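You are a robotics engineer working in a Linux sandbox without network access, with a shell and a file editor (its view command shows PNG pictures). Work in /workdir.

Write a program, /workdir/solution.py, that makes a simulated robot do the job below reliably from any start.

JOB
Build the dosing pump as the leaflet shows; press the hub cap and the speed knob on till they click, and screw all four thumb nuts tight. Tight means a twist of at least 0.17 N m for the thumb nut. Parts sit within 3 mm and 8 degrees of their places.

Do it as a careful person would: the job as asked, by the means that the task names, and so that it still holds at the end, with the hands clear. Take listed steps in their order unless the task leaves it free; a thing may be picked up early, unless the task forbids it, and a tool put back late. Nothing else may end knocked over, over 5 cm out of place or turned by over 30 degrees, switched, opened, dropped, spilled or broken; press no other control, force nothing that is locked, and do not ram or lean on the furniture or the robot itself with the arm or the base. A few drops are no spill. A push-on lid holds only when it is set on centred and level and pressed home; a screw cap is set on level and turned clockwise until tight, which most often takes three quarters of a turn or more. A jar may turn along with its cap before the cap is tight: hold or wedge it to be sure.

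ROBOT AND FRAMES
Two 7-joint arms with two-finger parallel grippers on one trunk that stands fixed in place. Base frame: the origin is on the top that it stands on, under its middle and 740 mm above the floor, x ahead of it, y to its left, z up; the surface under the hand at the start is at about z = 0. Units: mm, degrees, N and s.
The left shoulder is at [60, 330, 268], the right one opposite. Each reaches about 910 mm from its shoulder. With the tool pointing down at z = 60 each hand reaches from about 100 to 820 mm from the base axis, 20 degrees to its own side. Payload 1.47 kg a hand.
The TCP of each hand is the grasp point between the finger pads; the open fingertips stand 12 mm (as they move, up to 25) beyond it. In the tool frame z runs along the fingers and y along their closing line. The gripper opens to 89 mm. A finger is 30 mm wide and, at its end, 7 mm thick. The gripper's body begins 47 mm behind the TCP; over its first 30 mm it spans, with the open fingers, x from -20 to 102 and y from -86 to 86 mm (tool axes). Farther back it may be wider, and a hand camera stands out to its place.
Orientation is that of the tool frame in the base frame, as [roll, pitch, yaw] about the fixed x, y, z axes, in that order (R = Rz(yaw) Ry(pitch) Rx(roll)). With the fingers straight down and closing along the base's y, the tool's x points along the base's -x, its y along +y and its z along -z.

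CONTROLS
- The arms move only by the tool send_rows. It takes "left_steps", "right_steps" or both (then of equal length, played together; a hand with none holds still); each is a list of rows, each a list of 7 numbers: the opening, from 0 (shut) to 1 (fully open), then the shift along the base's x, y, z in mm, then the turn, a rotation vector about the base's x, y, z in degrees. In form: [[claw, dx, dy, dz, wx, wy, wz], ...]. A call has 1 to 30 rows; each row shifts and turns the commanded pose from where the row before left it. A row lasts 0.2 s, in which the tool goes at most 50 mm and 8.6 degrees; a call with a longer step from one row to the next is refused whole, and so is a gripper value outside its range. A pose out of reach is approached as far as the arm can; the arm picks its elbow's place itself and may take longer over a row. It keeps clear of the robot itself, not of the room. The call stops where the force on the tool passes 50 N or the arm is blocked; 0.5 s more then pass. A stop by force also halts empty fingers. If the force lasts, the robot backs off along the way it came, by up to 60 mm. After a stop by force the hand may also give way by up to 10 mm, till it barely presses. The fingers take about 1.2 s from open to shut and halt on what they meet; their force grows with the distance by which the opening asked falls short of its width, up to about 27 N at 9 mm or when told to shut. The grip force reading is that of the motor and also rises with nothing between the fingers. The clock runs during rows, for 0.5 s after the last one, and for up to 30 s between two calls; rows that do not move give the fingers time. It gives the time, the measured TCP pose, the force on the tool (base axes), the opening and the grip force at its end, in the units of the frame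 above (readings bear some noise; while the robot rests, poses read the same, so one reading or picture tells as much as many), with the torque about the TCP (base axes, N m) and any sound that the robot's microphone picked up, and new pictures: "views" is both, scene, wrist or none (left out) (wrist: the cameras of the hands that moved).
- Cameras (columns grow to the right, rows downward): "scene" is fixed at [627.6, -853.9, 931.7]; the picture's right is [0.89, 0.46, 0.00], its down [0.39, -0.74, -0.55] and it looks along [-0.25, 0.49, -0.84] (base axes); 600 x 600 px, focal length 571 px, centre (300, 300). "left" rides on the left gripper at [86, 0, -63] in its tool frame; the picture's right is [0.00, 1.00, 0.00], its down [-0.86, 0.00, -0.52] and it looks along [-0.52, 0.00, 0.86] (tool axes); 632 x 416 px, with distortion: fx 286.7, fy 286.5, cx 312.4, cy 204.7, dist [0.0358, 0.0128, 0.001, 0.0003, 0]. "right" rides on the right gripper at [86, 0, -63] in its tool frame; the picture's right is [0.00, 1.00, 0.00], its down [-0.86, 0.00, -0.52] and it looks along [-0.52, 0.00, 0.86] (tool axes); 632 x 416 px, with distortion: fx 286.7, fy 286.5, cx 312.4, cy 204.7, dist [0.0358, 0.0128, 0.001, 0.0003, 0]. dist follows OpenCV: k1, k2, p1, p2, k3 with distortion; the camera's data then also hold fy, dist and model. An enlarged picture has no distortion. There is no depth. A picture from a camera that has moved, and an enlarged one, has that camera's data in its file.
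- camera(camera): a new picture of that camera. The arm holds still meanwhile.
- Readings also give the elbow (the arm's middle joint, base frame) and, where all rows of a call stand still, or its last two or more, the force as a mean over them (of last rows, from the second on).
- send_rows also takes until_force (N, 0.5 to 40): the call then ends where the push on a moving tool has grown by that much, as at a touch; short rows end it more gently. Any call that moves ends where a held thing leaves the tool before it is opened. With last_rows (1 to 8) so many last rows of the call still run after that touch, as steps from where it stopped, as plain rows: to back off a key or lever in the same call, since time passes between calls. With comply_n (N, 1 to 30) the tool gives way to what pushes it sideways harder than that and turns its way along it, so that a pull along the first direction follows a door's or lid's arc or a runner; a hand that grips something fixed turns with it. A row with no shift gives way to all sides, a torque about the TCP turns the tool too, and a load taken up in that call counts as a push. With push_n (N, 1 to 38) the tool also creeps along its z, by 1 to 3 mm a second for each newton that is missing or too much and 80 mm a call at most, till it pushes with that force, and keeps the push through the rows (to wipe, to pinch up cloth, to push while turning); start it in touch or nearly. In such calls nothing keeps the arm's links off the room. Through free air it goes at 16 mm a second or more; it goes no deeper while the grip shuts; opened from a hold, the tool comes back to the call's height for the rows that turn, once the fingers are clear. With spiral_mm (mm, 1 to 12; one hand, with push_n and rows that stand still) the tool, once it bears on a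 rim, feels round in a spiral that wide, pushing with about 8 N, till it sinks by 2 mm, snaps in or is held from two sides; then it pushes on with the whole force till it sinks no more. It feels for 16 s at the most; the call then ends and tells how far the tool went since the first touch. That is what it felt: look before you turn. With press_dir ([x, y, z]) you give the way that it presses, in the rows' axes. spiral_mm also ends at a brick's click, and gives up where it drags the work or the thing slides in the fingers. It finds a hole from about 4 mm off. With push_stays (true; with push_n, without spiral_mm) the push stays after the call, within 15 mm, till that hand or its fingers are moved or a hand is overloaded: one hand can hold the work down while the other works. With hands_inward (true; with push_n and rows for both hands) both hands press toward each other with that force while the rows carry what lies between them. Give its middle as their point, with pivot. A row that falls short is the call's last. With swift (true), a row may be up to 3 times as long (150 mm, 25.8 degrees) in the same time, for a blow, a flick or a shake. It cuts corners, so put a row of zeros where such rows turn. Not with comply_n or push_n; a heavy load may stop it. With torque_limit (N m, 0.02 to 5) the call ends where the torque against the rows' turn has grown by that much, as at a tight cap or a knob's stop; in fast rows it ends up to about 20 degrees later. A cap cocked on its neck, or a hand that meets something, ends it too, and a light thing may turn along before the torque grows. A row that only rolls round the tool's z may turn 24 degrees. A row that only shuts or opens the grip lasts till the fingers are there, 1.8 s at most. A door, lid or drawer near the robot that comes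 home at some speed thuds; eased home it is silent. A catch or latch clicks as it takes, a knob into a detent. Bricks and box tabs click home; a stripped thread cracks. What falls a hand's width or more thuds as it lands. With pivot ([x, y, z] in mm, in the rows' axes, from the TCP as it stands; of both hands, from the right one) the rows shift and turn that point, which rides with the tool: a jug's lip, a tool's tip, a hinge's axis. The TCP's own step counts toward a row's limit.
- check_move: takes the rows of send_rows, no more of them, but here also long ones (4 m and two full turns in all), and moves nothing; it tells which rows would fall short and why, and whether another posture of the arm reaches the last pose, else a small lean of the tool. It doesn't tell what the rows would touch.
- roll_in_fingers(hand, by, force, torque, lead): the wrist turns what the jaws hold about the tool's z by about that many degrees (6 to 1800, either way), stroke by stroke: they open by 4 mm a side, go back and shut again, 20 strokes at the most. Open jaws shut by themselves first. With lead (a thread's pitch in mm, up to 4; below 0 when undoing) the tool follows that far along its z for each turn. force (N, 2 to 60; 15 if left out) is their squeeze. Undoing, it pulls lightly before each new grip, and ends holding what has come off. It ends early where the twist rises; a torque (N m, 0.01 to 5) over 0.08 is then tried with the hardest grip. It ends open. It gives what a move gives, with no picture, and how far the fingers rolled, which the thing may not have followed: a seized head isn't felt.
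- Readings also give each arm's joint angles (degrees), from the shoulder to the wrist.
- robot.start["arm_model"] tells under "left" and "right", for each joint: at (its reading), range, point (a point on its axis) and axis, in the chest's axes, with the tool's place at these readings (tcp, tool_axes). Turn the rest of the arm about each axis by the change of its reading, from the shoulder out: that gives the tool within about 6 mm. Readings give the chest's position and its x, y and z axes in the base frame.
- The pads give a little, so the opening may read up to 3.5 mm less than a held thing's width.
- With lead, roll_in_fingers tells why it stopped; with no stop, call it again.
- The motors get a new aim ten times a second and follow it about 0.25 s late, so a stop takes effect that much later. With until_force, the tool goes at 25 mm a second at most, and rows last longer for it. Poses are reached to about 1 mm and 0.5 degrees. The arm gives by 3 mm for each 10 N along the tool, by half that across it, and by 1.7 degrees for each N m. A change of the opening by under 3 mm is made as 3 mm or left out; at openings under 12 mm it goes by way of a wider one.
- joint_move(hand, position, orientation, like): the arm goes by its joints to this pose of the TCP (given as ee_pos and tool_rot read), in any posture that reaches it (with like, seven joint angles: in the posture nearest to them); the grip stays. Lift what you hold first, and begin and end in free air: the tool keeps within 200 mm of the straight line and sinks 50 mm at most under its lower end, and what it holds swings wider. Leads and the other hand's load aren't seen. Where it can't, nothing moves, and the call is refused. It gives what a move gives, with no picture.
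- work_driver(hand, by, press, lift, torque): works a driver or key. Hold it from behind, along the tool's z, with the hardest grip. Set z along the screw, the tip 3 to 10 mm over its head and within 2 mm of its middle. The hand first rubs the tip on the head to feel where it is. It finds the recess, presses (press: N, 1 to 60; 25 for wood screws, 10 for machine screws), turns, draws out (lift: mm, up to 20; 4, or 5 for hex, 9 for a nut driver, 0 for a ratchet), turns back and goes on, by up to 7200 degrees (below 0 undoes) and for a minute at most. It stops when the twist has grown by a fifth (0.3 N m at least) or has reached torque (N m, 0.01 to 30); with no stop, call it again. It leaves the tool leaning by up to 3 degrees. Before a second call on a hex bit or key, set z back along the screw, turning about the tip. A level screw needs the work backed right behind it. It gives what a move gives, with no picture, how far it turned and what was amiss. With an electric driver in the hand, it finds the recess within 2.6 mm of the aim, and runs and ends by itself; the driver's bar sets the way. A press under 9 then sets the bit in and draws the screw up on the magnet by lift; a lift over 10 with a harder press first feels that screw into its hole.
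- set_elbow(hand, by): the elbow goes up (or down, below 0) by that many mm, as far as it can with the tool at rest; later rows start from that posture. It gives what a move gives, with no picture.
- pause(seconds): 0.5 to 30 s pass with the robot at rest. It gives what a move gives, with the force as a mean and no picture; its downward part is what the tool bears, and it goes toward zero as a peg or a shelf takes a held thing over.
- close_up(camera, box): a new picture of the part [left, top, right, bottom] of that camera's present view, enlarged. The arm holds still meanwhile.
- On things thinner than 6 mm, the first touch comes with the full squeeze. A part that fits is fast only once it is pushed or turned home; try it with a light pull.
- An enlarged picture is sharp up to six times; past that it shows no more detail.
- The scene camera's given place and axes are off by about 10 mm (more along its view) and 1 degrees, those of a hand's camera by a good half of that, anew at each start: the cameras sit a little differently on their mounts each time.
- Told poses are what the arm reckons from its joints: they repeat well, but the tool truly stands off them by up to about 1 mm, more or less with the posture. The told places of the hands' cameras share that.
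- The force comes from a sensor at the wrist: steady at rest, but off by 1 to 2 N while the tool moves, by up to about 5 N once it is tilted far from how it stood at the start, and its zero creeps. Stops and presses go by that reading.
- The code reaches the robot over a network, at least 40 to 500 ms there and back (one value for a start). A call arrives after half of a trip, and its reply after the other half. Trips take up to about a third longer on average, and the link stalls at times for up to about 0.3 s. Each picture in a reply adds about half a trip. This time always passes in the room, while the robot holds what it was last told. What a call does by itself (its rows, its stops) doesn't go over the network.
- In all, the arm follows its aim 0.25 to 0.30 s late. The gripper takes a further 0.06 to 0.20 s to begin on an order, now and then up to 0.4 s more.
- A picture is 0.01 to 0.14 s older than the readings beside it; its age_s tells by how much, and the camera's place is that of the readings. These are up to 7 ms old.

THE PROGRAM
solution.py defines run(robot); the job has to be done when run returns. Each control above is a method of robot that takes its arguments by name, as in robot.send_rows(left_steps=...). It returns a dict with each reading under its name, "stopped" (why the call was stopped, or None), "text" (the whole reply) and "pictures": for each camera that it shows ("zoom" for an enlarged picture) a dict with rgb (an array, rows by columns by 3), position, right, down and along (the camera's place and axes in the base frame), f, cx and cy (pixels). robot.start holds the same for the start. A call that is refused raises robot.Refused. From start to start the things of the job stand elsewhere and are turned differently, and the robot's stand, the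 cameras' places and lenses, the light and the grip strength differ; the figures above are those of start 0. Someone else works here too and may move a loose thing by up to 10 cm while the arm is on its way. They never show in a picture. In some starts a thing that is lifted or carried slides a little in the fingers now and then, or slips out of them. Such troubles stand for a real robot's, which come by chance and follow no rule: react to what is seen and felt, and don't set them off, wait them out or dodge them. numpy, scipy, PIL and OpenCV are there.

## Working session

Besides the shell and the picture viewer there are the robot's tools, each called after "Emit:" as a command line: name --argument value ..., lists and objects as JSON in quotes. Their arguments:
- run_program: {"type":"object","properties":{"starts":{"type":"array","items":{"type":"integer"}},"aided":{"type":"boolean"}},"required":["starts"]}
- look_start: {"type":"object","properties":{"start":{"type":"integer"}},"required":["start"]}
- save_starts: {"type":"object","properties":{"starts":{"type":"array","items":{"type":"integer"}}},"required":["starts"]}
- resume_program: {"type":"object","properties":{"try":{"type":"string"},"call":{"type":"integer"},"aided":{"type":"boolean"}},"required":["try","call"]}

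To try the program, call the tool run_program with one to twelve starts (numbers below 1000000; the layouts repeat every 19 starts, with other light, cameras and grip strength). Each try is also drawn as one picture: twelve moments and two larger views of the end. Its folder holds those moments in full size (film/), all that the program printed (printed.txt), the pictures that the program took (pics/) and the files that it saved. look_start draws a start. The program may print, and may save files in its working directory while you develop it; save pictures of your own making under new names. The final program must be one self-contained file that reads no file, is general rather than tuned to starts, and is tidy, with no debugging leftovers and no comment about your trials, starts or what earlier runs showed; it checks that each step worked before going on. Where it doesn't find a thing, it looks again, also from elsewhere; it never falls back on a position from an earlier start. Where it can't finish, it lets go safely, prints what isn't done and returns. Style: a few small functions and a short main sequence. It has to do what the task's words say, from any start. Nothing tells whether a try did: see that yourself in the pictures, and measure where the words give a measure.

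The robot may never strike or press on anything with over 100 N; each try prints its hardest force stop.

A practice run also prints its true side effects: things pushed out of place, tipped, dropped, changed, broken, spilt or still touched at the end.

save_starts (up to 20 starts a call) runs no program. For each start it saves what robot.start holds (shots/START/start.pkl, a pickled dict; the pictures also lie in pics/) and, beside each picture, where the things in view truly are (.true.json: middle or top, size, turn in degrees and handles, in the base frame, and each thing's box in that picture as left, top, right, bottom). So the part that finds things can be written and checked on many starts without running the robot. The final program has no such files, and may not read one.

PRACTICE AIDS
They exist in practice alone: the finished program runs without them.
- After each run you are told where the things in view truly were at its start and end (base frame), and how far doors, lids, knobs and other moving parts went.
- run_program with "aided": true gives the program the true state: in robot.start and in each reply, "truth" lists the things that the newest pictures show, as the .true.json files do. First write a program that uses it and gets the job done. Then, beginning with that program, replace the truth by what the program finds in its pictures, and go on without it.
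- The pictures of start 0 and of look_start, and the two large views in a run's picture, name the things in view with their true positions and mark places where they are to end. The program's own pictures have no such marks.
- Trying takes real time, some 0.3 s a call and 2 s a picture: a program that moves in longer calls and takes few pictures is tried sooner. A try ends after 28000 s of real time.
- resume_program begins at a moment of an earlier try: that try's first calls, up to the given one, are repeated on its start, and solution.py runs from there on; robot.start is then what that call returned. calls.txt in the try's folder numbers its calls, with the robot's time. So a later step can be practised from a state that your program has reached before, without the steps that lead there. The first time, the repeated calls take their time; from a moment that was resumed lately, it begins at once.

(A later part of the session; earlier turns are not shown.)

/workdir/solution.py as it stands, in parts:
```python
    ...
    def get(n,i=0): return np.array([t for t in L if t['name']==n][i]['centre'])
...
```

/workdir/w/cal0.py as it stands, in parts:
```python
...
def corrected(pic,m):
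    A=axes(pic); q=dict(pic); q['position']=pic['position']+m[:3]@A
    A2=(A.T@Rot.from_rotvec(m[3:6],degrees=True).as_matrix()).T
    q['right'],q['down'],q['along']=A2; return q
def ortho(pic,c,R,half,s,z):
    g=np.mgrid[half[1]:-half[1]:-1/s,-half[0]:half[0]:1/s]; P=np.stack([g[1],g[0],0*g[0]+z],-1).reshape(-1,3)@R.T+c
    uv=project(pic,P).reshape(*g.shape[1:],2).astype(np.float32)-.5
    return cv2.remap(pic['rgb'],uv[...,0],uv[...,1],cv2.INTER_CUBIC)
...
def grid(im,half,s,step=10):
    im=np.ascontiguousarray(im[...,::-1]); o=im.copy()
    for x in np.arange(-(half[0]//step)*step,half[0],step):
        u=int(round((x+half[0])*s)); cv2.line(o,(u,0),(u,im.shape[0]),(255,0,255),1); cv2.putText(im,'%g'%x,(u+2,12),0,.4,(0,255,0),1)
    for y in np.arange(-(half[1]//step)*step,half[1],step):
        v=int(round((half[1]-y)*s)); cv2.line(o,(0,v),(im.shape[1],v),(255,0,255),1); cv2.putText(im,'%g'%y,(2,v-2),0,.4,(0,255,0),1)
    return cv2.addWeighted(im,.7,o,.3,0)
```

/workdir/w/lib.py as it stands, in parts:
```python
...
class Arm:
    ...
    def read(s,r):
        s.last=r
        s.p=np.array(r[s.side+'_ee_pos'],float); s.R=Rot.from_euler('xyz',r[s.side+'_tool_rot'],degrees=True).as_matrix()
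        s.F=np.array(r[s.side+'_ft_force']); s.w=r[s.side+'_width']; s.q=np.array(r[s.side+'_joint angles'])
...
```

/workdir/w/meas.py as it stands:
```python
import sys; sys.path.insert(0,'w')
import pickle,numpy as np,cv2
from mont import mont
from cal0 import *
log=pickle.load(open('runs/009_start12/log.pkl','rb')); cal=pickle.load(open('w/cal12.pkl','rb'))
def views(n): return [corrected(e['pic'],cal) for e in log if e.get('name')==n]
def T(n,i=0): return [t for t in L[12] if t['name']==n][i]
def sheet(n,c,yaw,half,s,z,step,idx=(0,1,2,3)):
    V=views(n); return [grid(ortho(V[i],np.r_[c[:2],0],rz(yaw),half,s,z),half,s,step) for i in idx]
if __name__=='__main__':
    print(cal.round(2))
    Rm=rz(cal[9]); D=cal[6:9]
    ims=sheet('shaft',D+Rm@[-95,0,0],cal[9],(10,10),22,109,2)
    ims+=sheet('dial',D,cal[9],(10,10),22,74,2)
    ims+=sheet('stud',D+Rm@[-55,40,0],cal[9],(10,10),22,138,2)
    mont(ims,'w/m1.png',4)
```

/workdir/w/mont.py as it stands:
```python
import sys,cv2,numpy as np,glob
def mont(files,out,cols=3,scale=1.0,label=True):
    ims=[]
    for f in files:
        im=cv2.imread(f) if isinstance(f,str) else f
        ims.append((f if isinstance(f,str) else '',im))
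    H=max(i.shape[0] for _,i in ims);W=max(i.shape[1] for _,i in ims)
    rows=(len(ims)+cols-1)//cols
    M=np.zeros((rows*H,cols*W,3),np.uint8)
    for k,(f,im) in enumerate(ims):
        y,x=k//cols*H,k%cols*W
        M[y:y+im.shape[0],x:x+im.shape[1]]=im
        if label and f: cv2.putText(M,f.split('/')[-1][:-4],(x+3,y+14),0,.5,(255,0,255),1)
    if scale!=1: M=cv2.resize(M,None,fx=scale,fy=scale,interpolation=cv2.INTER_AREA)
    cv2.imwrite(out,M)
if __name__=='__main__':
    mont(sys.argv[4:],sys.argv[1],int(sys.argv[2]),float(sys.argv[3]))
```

View /workdir/w/m1.png

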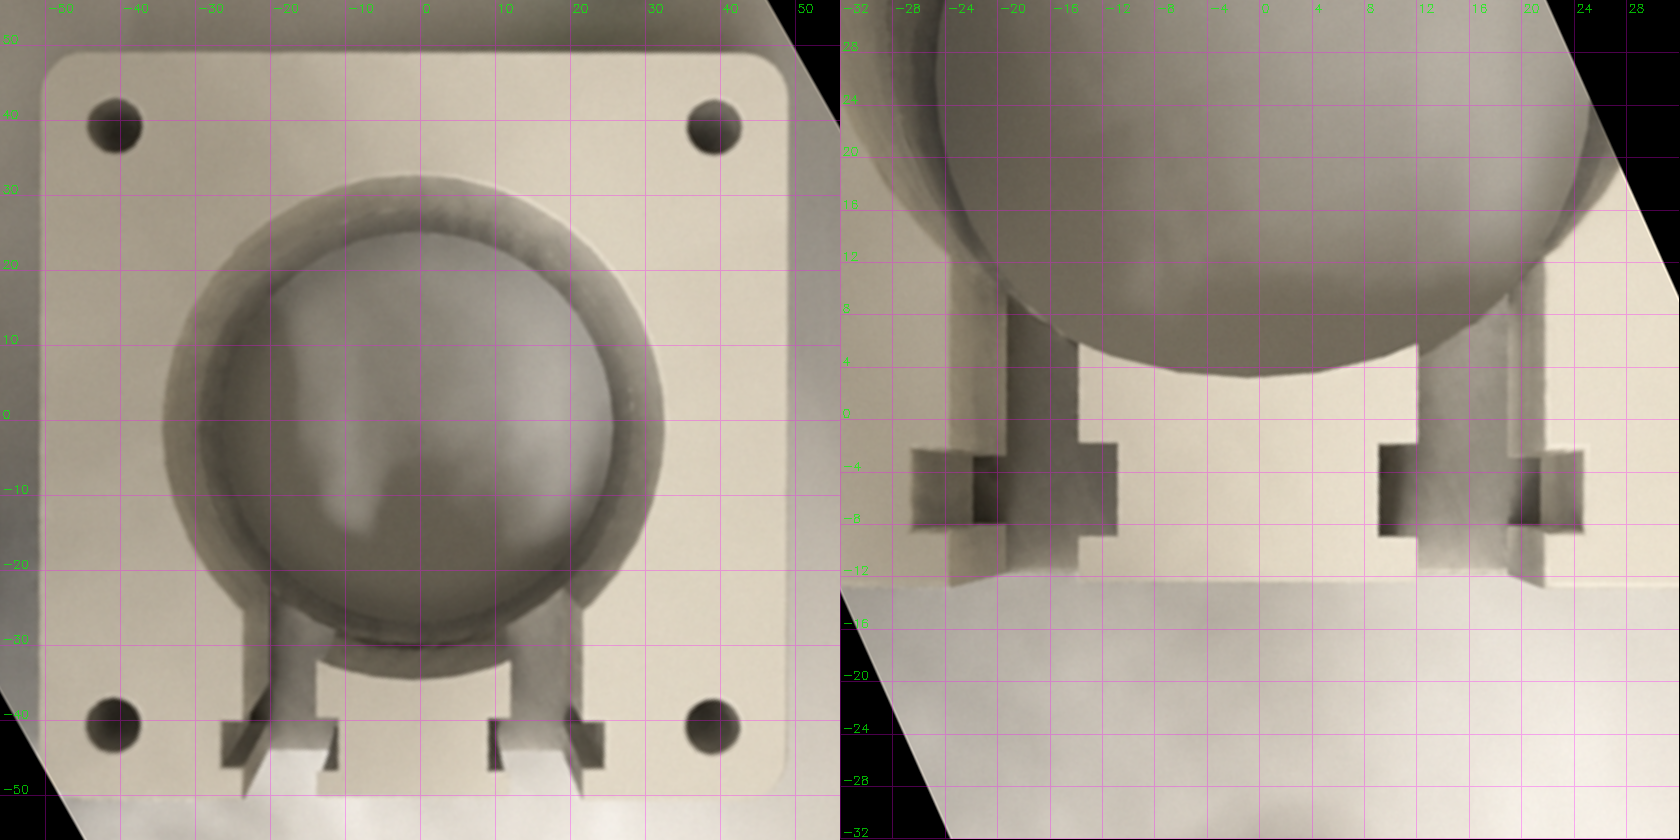

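View /workdir/w/m2.png

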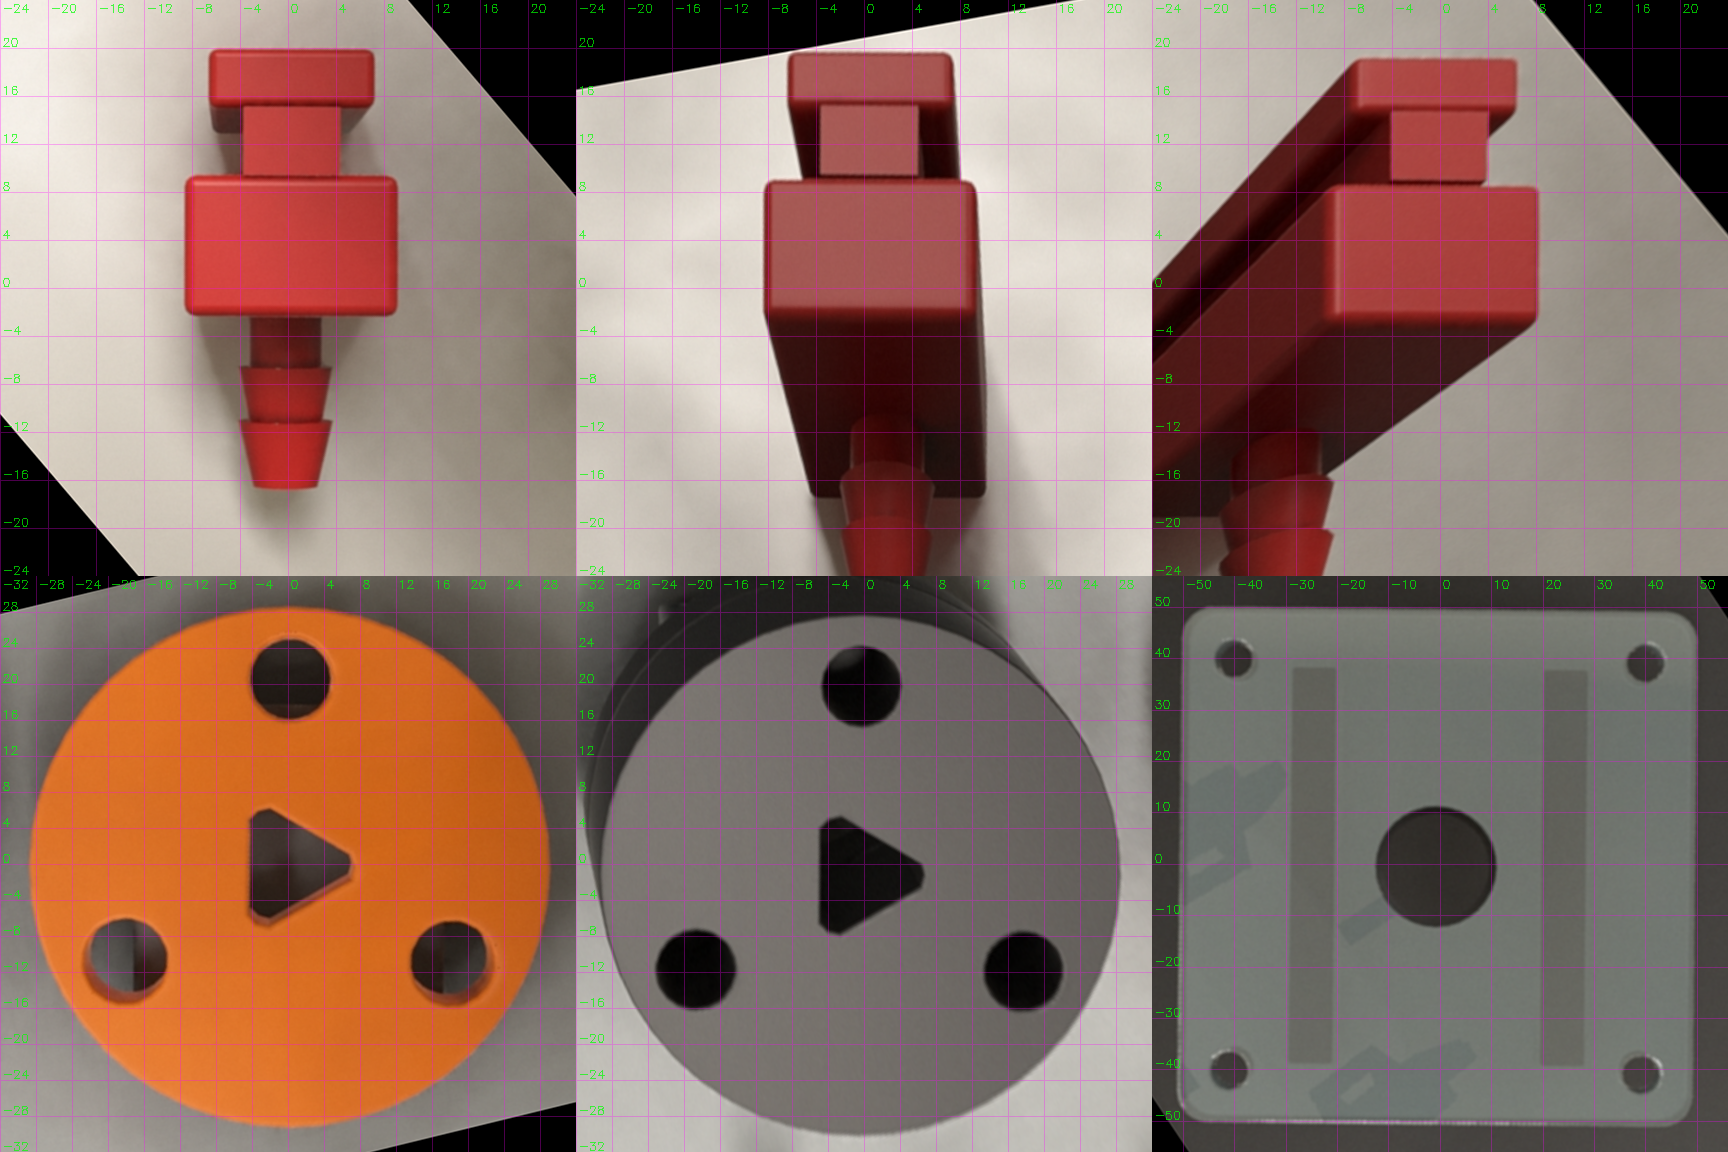

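```bash
mkdir -p /workdir/src; cd /workdir; cat > src/a_geometry.py <<'E'
"""Builds the dosing pump with the right arm, guided by the camera on its hand.

Each part is a small geometric model that is fitted to the edges in the pictures: where it lies,
how it sits in the fingers, and whether it has reached its seat. Units are mm, degrees and N.
"""
import itertools
from dataclasses import dataclass

import cv2
import numpy as np
from numpy.linalg import inv, norm
from scipy.optimize import least_squares
from scipy.spatial import ConvexHull
from scipy.spatial.transform import Rotation


class Trouble(Exception):
    """A step did not work."""


# ---------------------------------------------------------------- poses (4 x 4 matrices)

X, Y, Z = np.eye(3)


def frame(position=(0, 0, 0), turn=(0, 0, 0)):
    pose = np.eye(4)
    pose[:3, :3] = Rotation.from_rotvec(np.array(turn, float), degrees=True).as_matrix()
    pose[:3, 3] = position
    return pose


def at(x=0, y=0, z=0, yaw=0):
    return frame((x, y, z), yaw * Z)


def apply(pose, points):
    return np.asarray(points, float) @ pose[:3, :3].T + pose[:3, 3]


def nudged(pose, shift=(0, 0, 0), turn=(0, 0, 0)):
    """The pose shifted, and turned about its own origin, along the base's axes."""
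    return frame(pose[:3, 3] + shift, turn) @ frame(-pose[:3, 3]) @ pose


def turn_between(start, end):
    return Rotation.from_matrix(end[:3, :3] @ start[:3, :3].T).as_rotvec(degrees=True)


def heading(vector):
    return np.degrees(np.arctan2(vector[1], vector[0]))


def polar(radius, angle, z=0):
    return np.array([radius * np.cos(np.radians(angle)), radius * np.sin(np.radians(angle)), z])


def wrap(angle, period=360):
    return (angle + period / 2) % period - period / 2


def lean(pose):
    return np.degrees(np.arccos(np.clip(pose[2, 2], -1, 1)))


def unit(vectors):
    return vectors / (norm(vectors, axis=-1, keepdims=True) + 1e-12)


# ---------------------------------------------------------------- shapes

def circle(radius, z=0, x=0, y=0):
    count = 24 if radius < 6 else 40
    return np.array([polar(radius, angle, z) + (x, y, 0) for angle in np.arange(count) * 360 / count])


def lathe(*profile, x=0, y=0):
    return np.vstack([circle(radius, z, x, y) for radius, z in profile])


def rectangle(xs, ys, z):
    return np.array([(xs[i], ys[j], z) for i, j in ((0, 0), (1, 0), (1, 1), (0, 1))], float)


def box(xs, ys, zs):
    return np.vstack([rectangle(xs, ys, z) for z in zs])


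def rounded_square(half, radius, z):
    return np.array([polar((half - radius) * 2 ** .5, corner, z) + polar(radius, corner + step)
                     for corner in (45, 135, 225, 315) for step in (-45, -27, -9, 9, 27, 45)])


def triangle(side, tip, z):
    """A triangle with cut corners, from the distances of its sides and tips; one tip is at +x."""
    half = (2 * side - tip) / 3 ** .5
    return np.vstack([apply(at(yaw=yaw), [(tip, -half, z), (tip, half, z)]) for yaw in (0, 120, 240)])


class Shape:
    """Convex solids, and closed rims that lie on their top or bottom faces."""

    def __init__(self, solids, top_rims=(), bottom_rims=(), spacing=1.0):
        self.corners = np.vstack(solids)
        self.middle = (self.corners.min(0) + self.corners.max(0)) / 2
        self.radius = norm(self.corners - self.middle, axis=1).max()
        self.planes, edges = [], []
        for solid in solids:
            hull = ConvexHull(solid)
            self.planes.append(np.unique(hull.equations.round(5), axis=0))
            normals = hull.equations[:, :3]
            for face, (corners, neighbours) in enumerate(zip(hull.simplices, hull.neighbors)):
                for k, other in enumerate(neighbours):
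                    bend = normals[face] @ normals[other]
                    if face < other and bend < .9999:
                        ends = solid[np.delete(corners, k)]
                        edges.append((*ends, normals[face], normals[other], bend < .9))
        for rims, normal in ((top_rims, Z), (bottom_rims, -Z)):
            edges += [(a, b, normal, normal, True) for rim in rims for a, b in zip(rim, np.roll(rim, 1, 0))]
        pieces = []
        for a, b, *faces in edges:
            count = int(np.ceil(norm(b - a) / spacing))
            pieces += [(a + (b - a) * (k + .5) / count, (b - a) / count, *faces) for k in range(count)]
        self.points, self.spans, self.left, self.right, self.sharp = map(np.array, zip(*pieces))

    def hides(self, pose, points, eye, margin):
        """Tells for each point whether the shape, grown by the margin, stands between it and the eye."""
        points, eye = apply(inv(pose), points), apply(inv(pose), eye)
        hidden = np.zeros(len(points), bool)
        for planes in self.planes:
            start = points @ planes[:, :3].T + planes[:, 3] - margin
            rate = planes[:, :3] @ eye + planes[:, 3] - margin - start + 1e-9
            crossing = -start / rate
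            hidden |= np.where(rate < 0, crossing, 0).max(1, initial=0) < np.where(rate > 0, crossing, 1).min(1)
        return hidden

    def outline(self, pose, view):
        """The edge pieces that the view shows: their points, directions and lengths."""
        sight = apply(inv(pose), view.eye) - self.points
        left, right = (self.left * sight).sum(1) > 0, (self.right * sight).sum(1) > 0
        drawn = (left != right) | (self.sharp & left)
        points, spans = apply(pose, self.points[drawn]), self.spans[drawn] @ pose[:3, :3].T
        keep = view.shows(points)
        if len(self.planes) > 1:
            keep &= ~self.hides(pose, points, view.eye, -.2)
        points, spans = points[keep], spans[keep]
        return points, unit(spans), norm(np.cross(spans, unit(points - view.eye)), axis=1)

E
cat > src/b_vision.py <<'E'

# ---------------------------------------------------------------- seeing

class View:
    """A picture of the hand camera. The mount corrects its told pose; screens are what hides things in it."""

    def __init__(self, picture, mount, screens=()):
        self.picture, self.screens, self.blurred = picture, list(screens), {}
        self.told = frame(picture['position'])
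        axes = np.column_stack([picture['right'], picture['down'], picture['along']])
        self.told[:3, :3] = Rotation.from_matrix(axes).as_matrix()
        self.pose = self.told @ mount
        self.eye = self.pose[:3, 3]
        self.size = np.array(picture['rgb'].shape[1::-1])
        self.focal, self.centre = picture['f'], np.array([picture['cx'], picture['cy']])

    def stretch(self, flat):
        k1, k2 = self.picture.get('dist', (0, 0))[:2]
        square = np.minimum((flat ** 2).sum(-1, keepdims=True), 3)
        return 1 + k1 * square + k2 * square ** 2

    def project(self, points):
        local = apply(inv(self.pose), points)
        flat = local[..., :2] / np.maximum(local[..., 2:], 1e-3)
        return flat * self.stretch(flat) * self.focal + self.centre

    def rays(self, pixels):
        flat = bent = (np.asarray(pixels, float) - self.centre) / self.focal
        for _ in range(6):
            flat = bent / self.stretch(flat)
        return unit(flat @ self.pose[:3, :2].T + self.pose[:3, 2])

    def drop(self, rays, z):
        """Where rays from the eye meet the level z."""
        return self.eye + rays * (z - self.eye[2]) / np.minimum(rays[..., 2:], -1e-3)

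    def pixel(self, point):
        """The size of a pixel at that point."""
        return max((point - self.eye) @ self.pose[:3, 2], 1) / self.focal

    def inside(self, points):
        pixels = self.project(points)
        return ((pixels > 3) & (pixels < self.size - 3)).all(-1)

    def shows(self, points):
        seen = self.inside(points)
        for shape, pose in self.screens:
            seen[seen] = ~shape.hides(pose, points[seen], self.eye, 1.0)
        return seen

    def sample(self, grid, step):
        """The colours at a two-dimensional grid of points, smoothed to suit their spacing."""
        blur = round(max(.7, .6 * step / self.pixel(grid.reshape(-1, 3).mean(0))) * 3) / 3
        if blur not in self.blurred:
            self.blurred[blur] = cv2.GaussianBlur(self.picture['rgb'].astype(np.float32), (0, 0), blur)
        pixels = (self.project(grid) - .5).astype(np.float32)
        return cv2.remap(self.blurred[blur], pixels, None, cv2.INTER_LINEAR, borderMode=cv2.BORDER_REPLICATE)


def level_grid(centre, half, step):
    """Points on the level of the centre; x runs along the rows, y down the columns."""
    count = int(half / step)
    y, x = np.mgrid[-count:count + 1, -count:count + 1] * step
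    return np.dstack([x, y, 0 * x]) + centre


def edge_field(colours):
    """For each pixel the edge's doubled direction, with a length that levels off at 1."""
    dx, dy = (cv2.Sobel(colours, cv2.CV_32F, *order, scale=1 / 8) for order in ((1, 0), (0, 1)))
    size = np.sqrt((dx * dx + dy * dy).sum(2, keepdims=True))
    return np.dstack([(dy * dy - dx * dx).sum(2), -2 * (dx * dy).sum(2)]) / (size * (size + 8) + 1e-6)


def search(shape, guesses, view, reach):
    """Slides each guessed pose sideways over the picture; gives the slid poses, the best match first."""
    centre = apply(guesses[0], shape.middle)
    step = max(view.pixel(centre), (min(shape.radius, 30) + reach) / 130)
    half = 1.4 * shape.radius
    field = edge_field(view.sample(level_grid(centre, half + reach, step), step))
    count, matches = int(half / step), []
    for guess in guesses:
        points, directions, lengths = shape.outline(guess, view)
        flat, ahead = (view.drop(p - view.eye, centre[2])[:, :2] - centre[:2] for p in (points, points + directions))
        angles = 2 * np.arctan2(*(ahead - flat).T[::-1])
        cells = np.clip((flat / step).round().astype(int) + count, 0, 2 * count)
        template = np.zeros((2 * count + 1, 2 * count + 1, 2), np.float32)
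        np.add.at(template, (cells[:, 1], cells[:, 0]), np.c_[np.cos(angles), np.sin(angles)] * lengths[:, None])
        scores = cv2.matchTemplate(field, template, cv2.TM_CCORR) / np.sqrt(lengths.sum() + 1)
        _, score, _, cell = cv2.minMaxLoc(scores)
        matches.append((score, nudged(guess, [*(np.array(cell) - len(scores) // 2) * step, 0])))
    return [pose for _, pose in sorted(matches, key=lambda match: -match[0])]


def edges_across(view, points, normals, reach):
    """The offsets and strengths of the picture's edges along a short line through each point."""
    step = max(view.pixel(points.mean(0)), reach / 10)
    count = int(np.ceil(reach / step)) + 3
    offsets = np.arange(-count, count + 1) * step
    colours = view.sample(points[:, None] + offsets[:, None] * normals[:, None], step)
    slope = norm(colours[:, 2:] - colours[:, :-2], axis=2) / 2
    before, here, after = slope[:, :-2], slope[:, 1:-1], slope[:, 2:]
    peak = (here >= before) & (here > after)
    fine = np.where(peak, (after - before) / (2 * (2 * here - before - after) + 1e-6), 0)
    return offsets[2:-2] + fine * step, peak * here ** 2 / (here ** 2 + 16), step


@dataclass
class Fit:
    pose: np.ndarray
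    share: float  # how much of the expected outline was found
    length: float  # how long that outline is

    @property
    def merit(self):
        return self.share * self.length ** .25


def refine(shape, pose, views, leeway, reach=1.5):
    """Fits the pose to the edges. Leeway holds the likely shifts and turns as rows of six numbers."""
    leeway = np.diag(leeway) if np.ndim(leeway) == 1 else np.array(leeway)
    total, share, length = np.zeros(len(leeway)), 0, 0
    for span in (reach, reach / 2, .5, .3):
        middle, found = apply(pose, shape.middle), []
        for view in views:
            points, directions, lengths = shape.outline(pose, view)
            if len(points) > 5:
                normals = unit(np.cross(directions, points - view.eye))
                rates = np.c_[normals, np.radians(np.cross(points - middle, normals))] @ leeway.T
                found.append((rates, lengths, *edges_across(view, points, normals, 2 * span)))
        if not found:
            return Fit(pose, 0, 0)
        change, length = np.zeros(len(leeway)), sum(entry[1].sum() for entry in found)
        for _ in range(6):
            matrix, pull, share = np.eye(len(leeway)), -total, 0
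            for rates, lengths, offsets, strengths, step in found:
                width = max(span / 2, .7 * step)
                near = strengths * np.exp(-.5 * ((offsets - (rates @ change)[:, None]) / width) ** 2)
                aim = (near * offsets).sum(1) / (near.sum(1) + 1e-9)
                weights = near.max(1) * lengths
                share += weights.sum() / length
                matrix = matrix + rates.T @ (rates * weights[:, None]) / width ** 2 / 8
                pull = pull + rates.T @ (aim * weights) / width ** 2 / 8
            change = np.linalg.solve(matrix, pull)
        total += change
        move = change @ leeway
        pose = frame(middle + move[:3], move[3:]) @ frame(-middle) @ pose
    return Fit(pose, share, length)


def locate(shape, guesses, view, reach, leeway):
    """The best fit that any of the guessed poses leads to."""
    fits = [refine(shape, pose, [view], leeway) for pose in search(shape, guesses, view, reach)[:6]]
    return max(fits, key=lambda fit: fit.merit)

E
cat > src/c_models.py <<'E'

# ---------------------------------------------------------------- the pump, measured from each part's foot

DECK, SHAFT_TOP, STUD_TOP, DIAL_TOP = 62, 112, 138, 76
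DIAL_X, SLOT_X, PIN_CIRCLE = 94, 17.85, 21
STUDS = [(40, 40), (-40, 40), (-40, -40), (40, -40)]
PIN_PLACES = [polar(PIN_CIRCLE, angle)[:2] for angle in (90, 210, 330)]


def stud(x=0, y=0):
    return lathe((3, 120), (3, STUD_TOP - 1), (2, STUD_TOP), x=x, y=y)


def disc(height, through):
    holes = [[circle(4.5, z, x, y) for x, y in PIN_PLACES] for z in (height, 0)]
    return Shape([lathe((29, 0), (29, height))], holes[0] + [triangle(4.05, 7.1, height)],
                 holes[1] * through + [triangle(4.05, 7.1, 0)])


def slot_rim(x):
    half = [(4.85, -50), (4.85, -46.1), (7.85, -46.1), (7.85, -39.6), (4.85, -39.6), (4.85, -31)]
    return np.array([(x + dx, y, 56) for dx, y in half + [(-dx, y) for dx, y in half[::-1]]])


def barb(*profile):
    return apply(frame((0, 0, 17), 90 * X), lathe(*profile))


TICKS = [apply(at(DIAL_X, 0, DECK, angle), rectangle((18, 22), (-.5, .5), 0)) for angle in range(-30, 211, 30)]
MARKS = [rectangle((x - 8, x + 8), (-59.5, -52.5), DECK) for x in (-SLOT_X, SLOT_X)]
DIAL_SHAFT = lathe((3, DECK), (3, DIAL_TOP - 1), (2, DIAL_TOP), x=DIAL_X)
DRIVE_SHAFT = np.vstack([triangle(3.6, 6.7, DECK), triangle(3.6, 6.7, SHAFT_TOP - .4), triangle(3.2, 6.3, SHAFT_TOP)])
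MOTOR = Shape([stud(x, y) for x, y in STUDS] + [DIAL_SHAFT], TICKS + MARKS)
MOTOR_BODY = Shape([box((-66, 124), (-62.5, 62.5), (0, DECK))], spacing=4)
DIAL = Shape([DIAL_SHAFT], TICKS)
SHAFT = Shape([DRIVE_SHAFT])
STUD = Shape([stud()])
WASHER = Shape([lathe((14.4, 0), (15, .6), (15, 3.4), (14.4, 4))], [circle(7.7, 4)], [circle(7.7, 0)])
DRIVE, KEEPER = disc(9, False), disc(7, True)
PIN = Shape([lathe((2.8, 0), (4, 1.2), (4, 34.8), (2.8, 36))])
ROLLER = Shape([lathe((8.1, 0), (8.75, .7), (8.75, 19.3), (8.1, 20))], [circle(4.8, 20)], [circle(4.8, 0)])
CAP = Shape([lathe((10.5, 0), (11, .5), (11, 12), (10, 13))], [], [circle(7.3, 0)])
HOUSING = Shape([np.vstack([rounded_square(50, 6, z) for z in (0, 56)])],
                [circle(33.5, 56), slot_rim(-SLOT_X), slot_rim(SLOT_X)] + [circle(3.75, 56, x, y) for x, y in STUDS],
                [circle(33.5, 0)] + [circle(3.75, 0, x, y) for x, y in STUDS], spacing=2)
FITTING = Shape([box((-8.7, 8.7), (-5.7, 5.7), (.2, 28.8)), box((-4.1, 4.1), (5.7, 11.9), (.2, 28.8)),
                 box((-6.8, 6.8), (11.9, 16.4), (.2, 28.8)), barb((3.1, 5.7), (3.1, 11)),
                 barb((4.1, 11), (3.1, 16)), barb((4.1, 16), (2.9, 22))])
COVER = Shape([np.vstack([rounded_square(50, 6, z) for z in (0, 4)]), lathe((11, 4), (11, 19), (10, 20))],
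              [circle(3.75, 4, x, y) for x, y in STUDS], spacing=2)
NUT = Shape([lathe((12.2, 6), (12.2, 15.4), (11.5, 16)), lathe((6, 0), (6, 6))],
            [circle(3.7, 16)], [circle(3.7, 0)])
KNOB = Shape([lathe((14, 0), (14, 16.5), (12.5, 18))], [], [circle(3.6, 0)])

E
cat > w/build.py <<'E'
import glob
open('/workdir/w/pump.py','w').write(''.join(open(f).read() for f in sorted(glob.glob('/workdir/src/*.py'))))
E
python3 w/build.py
cat > w/draw.py <<'E'
import numpy as np,cv2
def draw(view,items,scale=1,text=''):
    im=np.ascontiguousarray(view.picture['rgb'][...,::-1])
    if scale!=1: im=cv2.resize(im,None,fx=scale,fy=scale,interpolation=cv2.INTER_CUBIC)
    for k,(shape,pose) in enumerate(items):
        p,_,_=shape.outline(pose,view)
        for u in view.project(p)*scale-.5:
            cv2.circle(im,tuple(int(a) for a in (u*16).round()),10,[(0,255,0),(255,0,255),(0,0,255)][k%3],-1,cv2.LINE_AA,4)
    if text: cv2.putText(im,text,(4,im.shape[0]-8),0,.55,(255,0,255),2)
    return im
E
cat > w/fit9.py <<'E'
import sys,time; sys.path.insert(0,'w')
import pickle
from pump import *
from draw import draw
from mont import mont
np.set_printoptions(suppress=True,precision=2,linewidth=200)
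log=pickle.load(open('runs/009_start12/log.pkl','rb')); cal=pickle.load(open('w/cal12.pkl','rb')); L=pickle.load(open('w/layouts.pkl','rb'))
mount=frame(cal[:3],cal[3:6])
def views(n): return [View(e['pic'],mount) for e in log if e.get('name')==n]
def T(n,i=0):
    t=[t for t in L[12] if t['name']==n][i]; return at(*t['centre'][:2],t['foot_top_z'][0],t['yaw'])
M=at(*cal[6:8],0.5,cal[9])@at(-94)
jobs=dict(shaft=(SHAFT,M),dial=(DIAL,M),stud=(STUD,M@at(40,40)),housing=(HOUSING,T('track housing')),slots=(HOUSING,T('track housing')),nut=(NUT,T('thumb nut')),cover=(COVER,T('pump cover')),
 outlet=(FITTING,T('outlet fitting')@at(0,3)),cap=(CAP,T('hub cap')),knob=(KNOB,T('speed knob')),washer=(WASHER,T('thrust washer')),keeper=(KEEPER,T('keeper disc')),drive=(DRIVE,T('drive disc')),pin=(PIN,T('roller pin',1)),roller=(ROLLER,T('roller',1)))
ims=[]
for n in sys.argv[1:]:
    shape,pose=jobs[n]; V=views(n); t=time.time()
    fs=[locate(shape,[pose],v,4,[2,2,0,0,0,2]) for v in V]
    # triangulate
    A=np.zeros((3,3));b=np.zeros(3)
    for f,v in zip(fs,V):
        p=apply(f.pose,shape.middle); d=unit(p-v.eye); P=np.eye(3)-np.outer(d,d); A+=P; b+=P@p
    m=np.linalg.solve(A,b); p0=nudged(fs[0].pose,m-apply(fs[0].pose,shape.middle))
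    fs=[refine(shape,p0,[v],[2,2,0,0,0,2],.8) for v in V]; fz=[refine(shape,f.pose,[v],[20,20,20,0,0,2],1) for f,v in zip(fs,V)]
    print(n,'rel',(inv(pose)@p0)[:3,3],'z',p0[2,3].round(2),'t %.2f'%(time.time()-t))
    for f,g,v in zip(fs,fz,V):
        r=inv(p0)@f.pose; print('    ',r[:2,3],'yaw %.2f share %.2f len %d | free z %.2f share %.2f'%(heading(r[:3,0]),f.share,f.length,g.pose[2,3],g.share))
    ims+=[draw(v,[(shape,f.pose)]) for f,v in list(zip(fs,V))[1::2]]
mont(ims,'w/m1.png',4,.78)
E
python3 w/fit9.py shaft dial stud housing slots nut cover outlet cap knob washer keeper drive pin roller
```

```text
shaft rel [ 0.28 -0.23 -0.01] z 0.49 t 0.32
     [-0.06  0.2 ] yaw 0.12 share 0.49 len 90 | free z 11.73 share 0.58
     [-0.37  0.04] yaw -0.56 share 0.57 len 173 | free z 4.09 share 0.63
     [ 0.03 -0.17] yaw -1.18 share 0.62 len 174 | free z 3.30 share 0.70
     [ 0.38 -0.42] yaw 0.13 share 0.53 len 173 | free z 3.54 share 0.65
dial rel [ 0.26 -0.24  0.54] z 1.04 t 0.21
     [-0.04  0.11] yaw -0.00 share 0.84 len 134 | free z 1.60 share 0.84
     [-0.33 -0.28] yaw -0.06 share 0.78 len 134 | free z 0.47 share 0.78
     [0.27 0.06] yaw 0.07 share 0.86 len 134 | free z 1.03 share 0.86
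     [0.11 0.31] yaw -0.03 share 0.79 len 128 | free z -0.58 share 0.81
stud rel [ 0.16 -0.35 -0.04] z 0.46 t 0.22
     [0.19 0.05] yaw -0.03 share 0.84 len 46 | free z 1.21 share 0.85
     [-0.22 -0.05] yaw -0.02 share 0.74 len 54 | free z -0.41 share 0.73
     [-0.04  0.1 ] yaw -0.00 share 0.80 len 54 | free z -0.53 share 0.80
     [ 0.03 -0.04] yaw 0.00 share 0.74 len 56 | free z 0.48 share 0.74
housing rel [-0.82 -0.76  0.5 ] z 0.5 t 0.47
     [-0.09 -0.12] yaw 0.04 share 0.65 len 816 | free z -0.17 share 0.72
     [ 0.04 -0.06] yaw -0.07 share 0.72 len 977 | free z 0.09 share 0.77
     [ 0.16 -0.28] yaw -0.05 share 0.71 len 897 | free z 0.24 share 0.72
     [-0.05  0.16] yaw -0.05 share 0.79 len 896 | free z 0.29 share 0.81
slots rel [-0.88 -0.78  0.48] z 0.48 t 0.88
     [-0.23  0.29] yaw -0.07 share 0.43 len 297 | free z 0.21 share 0.44
     [0.32 0.05] yaw -0.51 share 0.58 len 445 | free z -0.16 share 0.65
     [ 0.06 -0.08] yaw -0.45 share 0.55 len 409 | free z 0.52 share 0.55
     [0.09 0.41] yaw -0.53 share 0.63 len 388 | free z 0.25 share 0.65
nut rel [-0.08 -0.35  0.2 ] z 12.2 t 0.33
     [0.31 0.18] yaw 0.01 share 0.49 len 171 | free z 17.68 share 0.79
     [0.07 0.03] yaw -0.01 share 0.43 len 202 | free z 16.61 share 0.71
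     [-0.14 -0.54] yaw 0.02 share 0.45 len 200 | free z 17.26 share 0.73
     [0.2  0.08] yaw 0.02 share 0.40 len 179 | free z 16.53 share 0.79
cover rel [-0.42 -0.47  1.47] z 21.47 t 0.47
     [-0.19 -0.11] yaw 0.05 share 0.78 len 610 | free z 21.11 share 0.82
     [ 0.11 -0.05] yaw 0.02 share 0.62 len 713 | free z 20.98 share 0.70
     [-0.21 -0.12] yaw 0.04 share 0.64 len 716 | free z 21.31 share 0.64
     [-0.05  0.15] yaw 0.03 share 0.55 len 732 | free z 21.05 share 0.59
outlet rel [0.21 0.61 0.07] z 0.07 t 0.33
     [0.02 0.17] yaw -0.01 share 0.64 len 219 | free z -1.53 share 0.66
     [-0.25 -0.23] yaw -0.02 share 0.55 len 308 | free z 0.19 share 0.55
     [0.11 0.21] yaw 0.34 share 0.51 len 268 | free z 2.44 share 0.52
     [ 0.05 -0.15] yaw -0.28 share 0.51 len 322 | free z -0.57 share 0.54
cap rel [ 0.09 -0.1   0.5 ] z 0.5 t 0.28
     [0.19 0.3 ] yaw -0.01 share 0.80 len 131 | free z -0.04 share 0.82
     [-0.25 -0.16] yaw 0.01 share 0.79 len 164 | free z 0.51 share 0.79
     [0.18 0.05] yaw 0.01 share 0.90 len 162 | free z 0.82 share 0.91
     [-0.13 -0.16] yaw -0.02 share 0.91 len 145 | free z 0.53 share 0.91
knob rel [0.59 0.07 0.47] z 0.47 t 0.34
     [0.09 0.22] yaw 0.03 share 0.70 len 166 | free z 0.46 share 0.70
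     [-0.09 -0.19] yaw 0.03 share 0.71 len 207 | free z 0.24 share 0.72
     [-0.01  0.21] yaw 0.02 share 0.68 len 207 | free z 0.19 share 0.69
     [-0.14 -0.27] yaw 0.04 share 0.71 len 182 | free z 0.35 share 0.72
washer rel [-0.6  -0.39  0.56] z 20.56 t 0.26
     [ 0.04 -0.23] yaw 0.03 share 0.82 len 258 | free z 21.25 share 0.86
     [-0.18 -0.02] yaw -0.01 share 0.79 len 258 | free z 21.43 share 0.87
     [0.09 0.08] yaw 0.03 share 0.77 len 256 | free z 21.24 share 0.81
     [-0.01  0.09] yaw -0.01 share 0.85 len 219 | free z 21.12 share 0.90
keeper rel [ 0.09 -0.25  0.78] z 20.78 t 0.30
     [ 0.04 -0.01] yaw -0.02 share 0.60 len 304 | free z 20.03 share 0.75
     [-0.08  0.01] yaw -0.06 share 0.51 len 357 | free z 19.95 share 0.67
     [ 0.22 -0.13] yaw 0.24 share 0.51 len 357 | free z 19.81 share 0.70
     [-0.01 -0.22] yaw 0.57 share 0.62 len 335 | free z 20.25 share 0.72
drive rel [-0.62 -0.69  0.84] z 20.84 t 0.33
     [ 0.16 -0.  ] yaw -0.05 share 0.69 len 304 | free z 20.22 share 0.82
     [-0.03  0.16] yaw -0.11 share 0.53 len 359 | free z 19.95 share 0.73
     [0.03 0.1 ] yaw -0.05 share 0.53 len 359 | free z 19.88 share 0.73
     [ 0.08 -0.29] yaw -0.06 share 0.64 len 337 | free z 20.29 share 0.75
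pin rel [-1.08 -0.35  0.88] z 4.88 t 0.21
     [ 0.07 -0.06] yaw -0.07 share 0.82 len 64 | free z 6.22 share 0.83
     [0.09 0.15] yaw -0.03 share 0.78 len 84 | free z 5.76 share 0.79
     [-0.2   0.11] yaw 0.03 share 0.74 len 84 | free z 5.37 share 0.75
     [-0.03 -0.07] yaw -0.00 share 0.75 len 90 | free z 5.78 share 0.76
roller rel [ 0.27 -1.04  0.28] z 0.28 t 0.17
     [ 0.2  -0.14] yaw 0.02 share 0.45 len 169 | free z 8.80 share 0.76
     [ 0.12 -0.19] yaw 0.01 share 0.45 len 169 | free z 8.77 share 0.75
     [-0.1  -0.23] yaw 0.03 share 0.44 len 169 | free z 8.75 share 0.76
     [-0.03  0.14] yaw -0.03 share 0.47 len 153 | free z 3.67 share 0.83
```

```bash
cd /workdir; cat > w/tune.py <<'E'
import sys; sys.argv=sys.argv[:1]+[]; 
exec(open('w/fit9.py').read().split('ims=[]')[0])
def tune(n,make,p,dz=.5,names=None):
    _,pose=jobs[n]; pose=nudged(pose,(0,0,dz)); V=sum([views(k) for k in names or [n]],[])
    if n=='roller': V=V[2:]
    sh=make(**p); P=[locate(sh,[pose],v,4,[2,2,0,0,0,2]).pose for v in V]
    def score(p):
        sh=make(**p); fs=[refine(sh,q,[v],[2,2,0,0,0,2],.4) for q,v in zip(P,V)]; return np.mean([f.share for f in fs]),[f.pose for f in fs]
    best,P=score(p)
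    for st in (.4,.2,.1,.05):
        for k in p:
            for sg in (1,-1):
                while 1:
                    q=dict(p); q[k]=round(p[k]+sg*st,3); s,Q=score(q)
                    if s>best+1e-4: best,p,P=s,q,Q
                    else: break
    print(n,'%.2f'%best,p,flush=True)
tune('shaft',lambda s,t,c,h:Shape([np.vstack([triangle(s,t,62),triangle(s,t,h-.4),triangle(s-c,t-c,h)])]),dict(s=3.7,t=6.9,c=.4,h=112),0)
tune('dial',lambda h,a,b,w:Shape([lathe((3,62),(3,h-1),(2,h),x=94)],[apply(at(94,0,62,an),rectangle((a,b),(-w,w),0)) for an in range(-30,211,30)]),dict(h=76,a=18,b=22,w=.5),.3)
tune('nut',lambda r,c,e,h,g:Shape([lathe((r,g),(r,16-e),(c,16))],[circle(h,16),circle(3.2,15.5)]),dict(r=12.3,c=11.8,e=.6,h=3.8,g=6))
tune('roller',lambda r,c,h:Shape([lathe((r-c,0),(r,c),(r,20-c),(r-c,20))],[circle(h,20)]),dict(r=9,c=.7,h=4.9))
tune('keeper',lambda r,h,s,t,R:Shape([lathe((r,0),(r,7))],[circle(h,7,*polar(R,a)[:2]) for a in (90,210,330)]+[triangle(s,t,7)]),dict(r=29,h=4.5,s=4.05,t=7.1,R=21))
tune('drive',lambda r,h,s,t,R:Shape([lathe((r,0),(r,9))],[circle(h,9,*polar(R,a)[:2]) for a in (90,210,330)]+[triangle(s,t,9)]),dict(r=29,h=4.5,s=4.05,t=7.1,R=21))
tune('washer',lambda r,c,h:Shape([lathe((r-c,0),(r,c),(r,4-c),(r-c,4))],[circle(h,4)]),dict(r=15,c=.6,h=7.7))
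tune('cover',lambda a,r,h,k,c,t:Shape([np.vstack([rounded_square(a,r,z) for z in (0,t)]),lathe((k,t),(k,20-c),(k-c,20))],[circle(h,t,x,y) for x,y in STUDS],spacing=2),dict(a=50,r=6,h=3.75,k=10.5,c=1,t=4))
tune('housing',lambda a,r,h,b:Shape([np.vstack([rounded_square(a,r,z) for z in (0,56)])],[circle(b,56)]+[circle(h,56,x,y) for x,y in STUDS],spacing=2),dict(a=50,r=6,h=3.75,b=33.5))
def fit(a,b,c,d,e,f,z,r1,r2,r3,y1,y2,y3):
    bb=lambda *p: apply(frame((0,0,z),90*X),lathe(*p))
    return Shape([box((-a,a),(-b,b),(.2,28.8)),box((-c,c),(b,e),(0,29)),box((-d,d),(e,f),(.2,28.8)),bb((r1,b),(r1,y1)),bb((r2,y1),(r1,y2)),bb((r2,y2),(r3,y3))])
for z in (14.5,17):
  tune('outlet',fit,dict(z=z,a=8.7,b=5.7,c=4.1,d=6.8,e=11.9,f=16.4,r1=3.1,r2=4.1,r3=2.9,y1=11,y2=16,y3=22))
E
python3 w/tune.py
```

```text
shaft 0.71 {'s': 3.4, 't': 6.95, 'c': 2.4, 'h': 112.4}
dial 0.89 {'h': 75.7, 'a': 17.85, 'b': 22.15, 'w': 0.5}
nut 0.80 {'r': 12.5, 'c': 11.9, 'e': 0.75, 'h': 4.0, 'g': 5.4}
roller 0.84 {'r': 9, 'c': 0.6, 'h': 5.0}
keeper 0.85 {'r': 28.9, 'h': 4.75, 's': 4.65, 't': 7.1, 'R': 21}
drive 0.81 {'r': 28.9, 'h': 4.45, 's': 4.55, 't': 7.0, 'R': 21}
washer 0.85 {'r': 15.05, 'c': 0.6, 'h': 7.75}
cover 0.76 {'a': 50, 'r': 6.4, 'h': 3.6, 'k': 10.9, 'c': 1.4, 't': 4.8}
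housing 0.80 {'a': 49.85, 'r': 5.85, 'h': 3.65, 'b': 33.5}
outlet 0.70 {'z': 12.3, 'a': 8.9, 'b': 5.35, 'c': 4.0, 'd': 6.85, 'e': 11.45, 'f': 16.2, 'r1': 3.25, 'r2': 4.3, 'r3': 2.9, 'y1': 11, 'y2': 16, 'y3': 22.1}
outlet 0.61 {'z': 16.6, 'a': 8.85, 'b': 5.7, 'c': 4.05, 'd': 6.8, 'e': 11.4, 'f': 16.2, 'r1': 3.2, 'r2': 4.1, 'r3': 2.9, 'y1': 10.8, 'y2': 15.7, 'y3': 21.6}
```

```bash
cd /workdir; python3 - <<'E'
s=open('w/tune.py').read().split("tune('shaft'")[0]
s+='''
for c in (.3,.5):
  tune('shaft',lambda s,t,h:Shape([np.vstack([triangle(s,t,62),triangle(s,t,h-c),triangle(s-c,t-c,h)])]),dict(s=4.1,t=6.7,h=112),0)
def fit(a,b,c,d,e,f,z,r1,r2,r3,y1,y2,y3,k,h):
    bb=lambda *p: apply(frame((0,0,z),90*X),lathe(*p))
    return Shape([box((-a,a),(-b,b),(k,h)),box((-c,c),(b,e),(0,29)),box((-d,d),(e,f),(k,h)),bb((r1,b),(r1,y1)),bb((r2,y1),(r1,y2)),bb((r2,y2),(r3,y3))])
tune('outlet',fit,dict(z=12,a=8.8,b=5.6,c=4.0,d=6.85,e=11.7,f=16.4,r1=3.2,r2=4.2,r3=2.9,y1=10.8,y2=15.8,y3=21.8,k=.3,h=28.8))
'''
open('w/tune2.py','w').write(s)
E
python3 w/tune2.py
python3 - <<'E'
import sys; sys.path.insert(0,'/workdir/w')
import os; os.chdir('/workdir')
from meas import *
Rm=rz(cal[9]); D=cal[6:9]; S=D+Rm@[-94,0,0]
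log7=pickle.load(open('runs/007_start12/log.pkl','rb'))[:32]
best=sorted(range(32),key=lambda k:-(abs(project(corrected(log7[k]['pic'],cal),np.array([S+Rm@[x,y,0] for x in(-30,30) for y in(-62,-50)]))-[316,208])<[316,208]).all()*log7[k]['pic']['f'])[:2]
ims=[grid(ortho(corrected(log7[k]['pic'],cal),np.r_[(S+Rm@[0,-52,0])[:2],0],Rm,(36,16),12,62.7),(36,16),12,4) for k in best]
k=[k for k in range(32) if 'dist' in log7[k]['pic']][:2]
ims+=[grid(ortho(corrected(log7[i]['pic'],cal),np.r_[(S+Rm@[30,0,0])[:2],0],Rm,(120,80),3.6,62.7),(120,80),3.6,20) for i in k]
mont(ims,'w/m1.png',2)
E
```

```text
shaft 0.65 {'s': 3.75, 't': 6.65, 'h': 113.0}
shaft 0.67 {'s': 4.1, 't': 6.65, 'h': 108.75}
outlet 0.71 {'z': 12.2, 'a': 8.8, 'b': 5.6, 'c': 4.0, 'd': 6.75, 'e': 11.7, 'f': 16.45, 'r1': 3.3, 'r2': 4.3, 'r3': 2.9, 'y1': 10.75, 'y2': 15.7, 'y3': 21.8, 'k': 0.7, 'h': 28.95}Traceback (most recent call last):
  File "<stdin>", line 6, in <module>
  File "<stdin>", line 6, in <lambda>
TypeError: The numpy boolean negative, the `-` operator, is not supported, use the `~` operator or the logical_not function instead.
```

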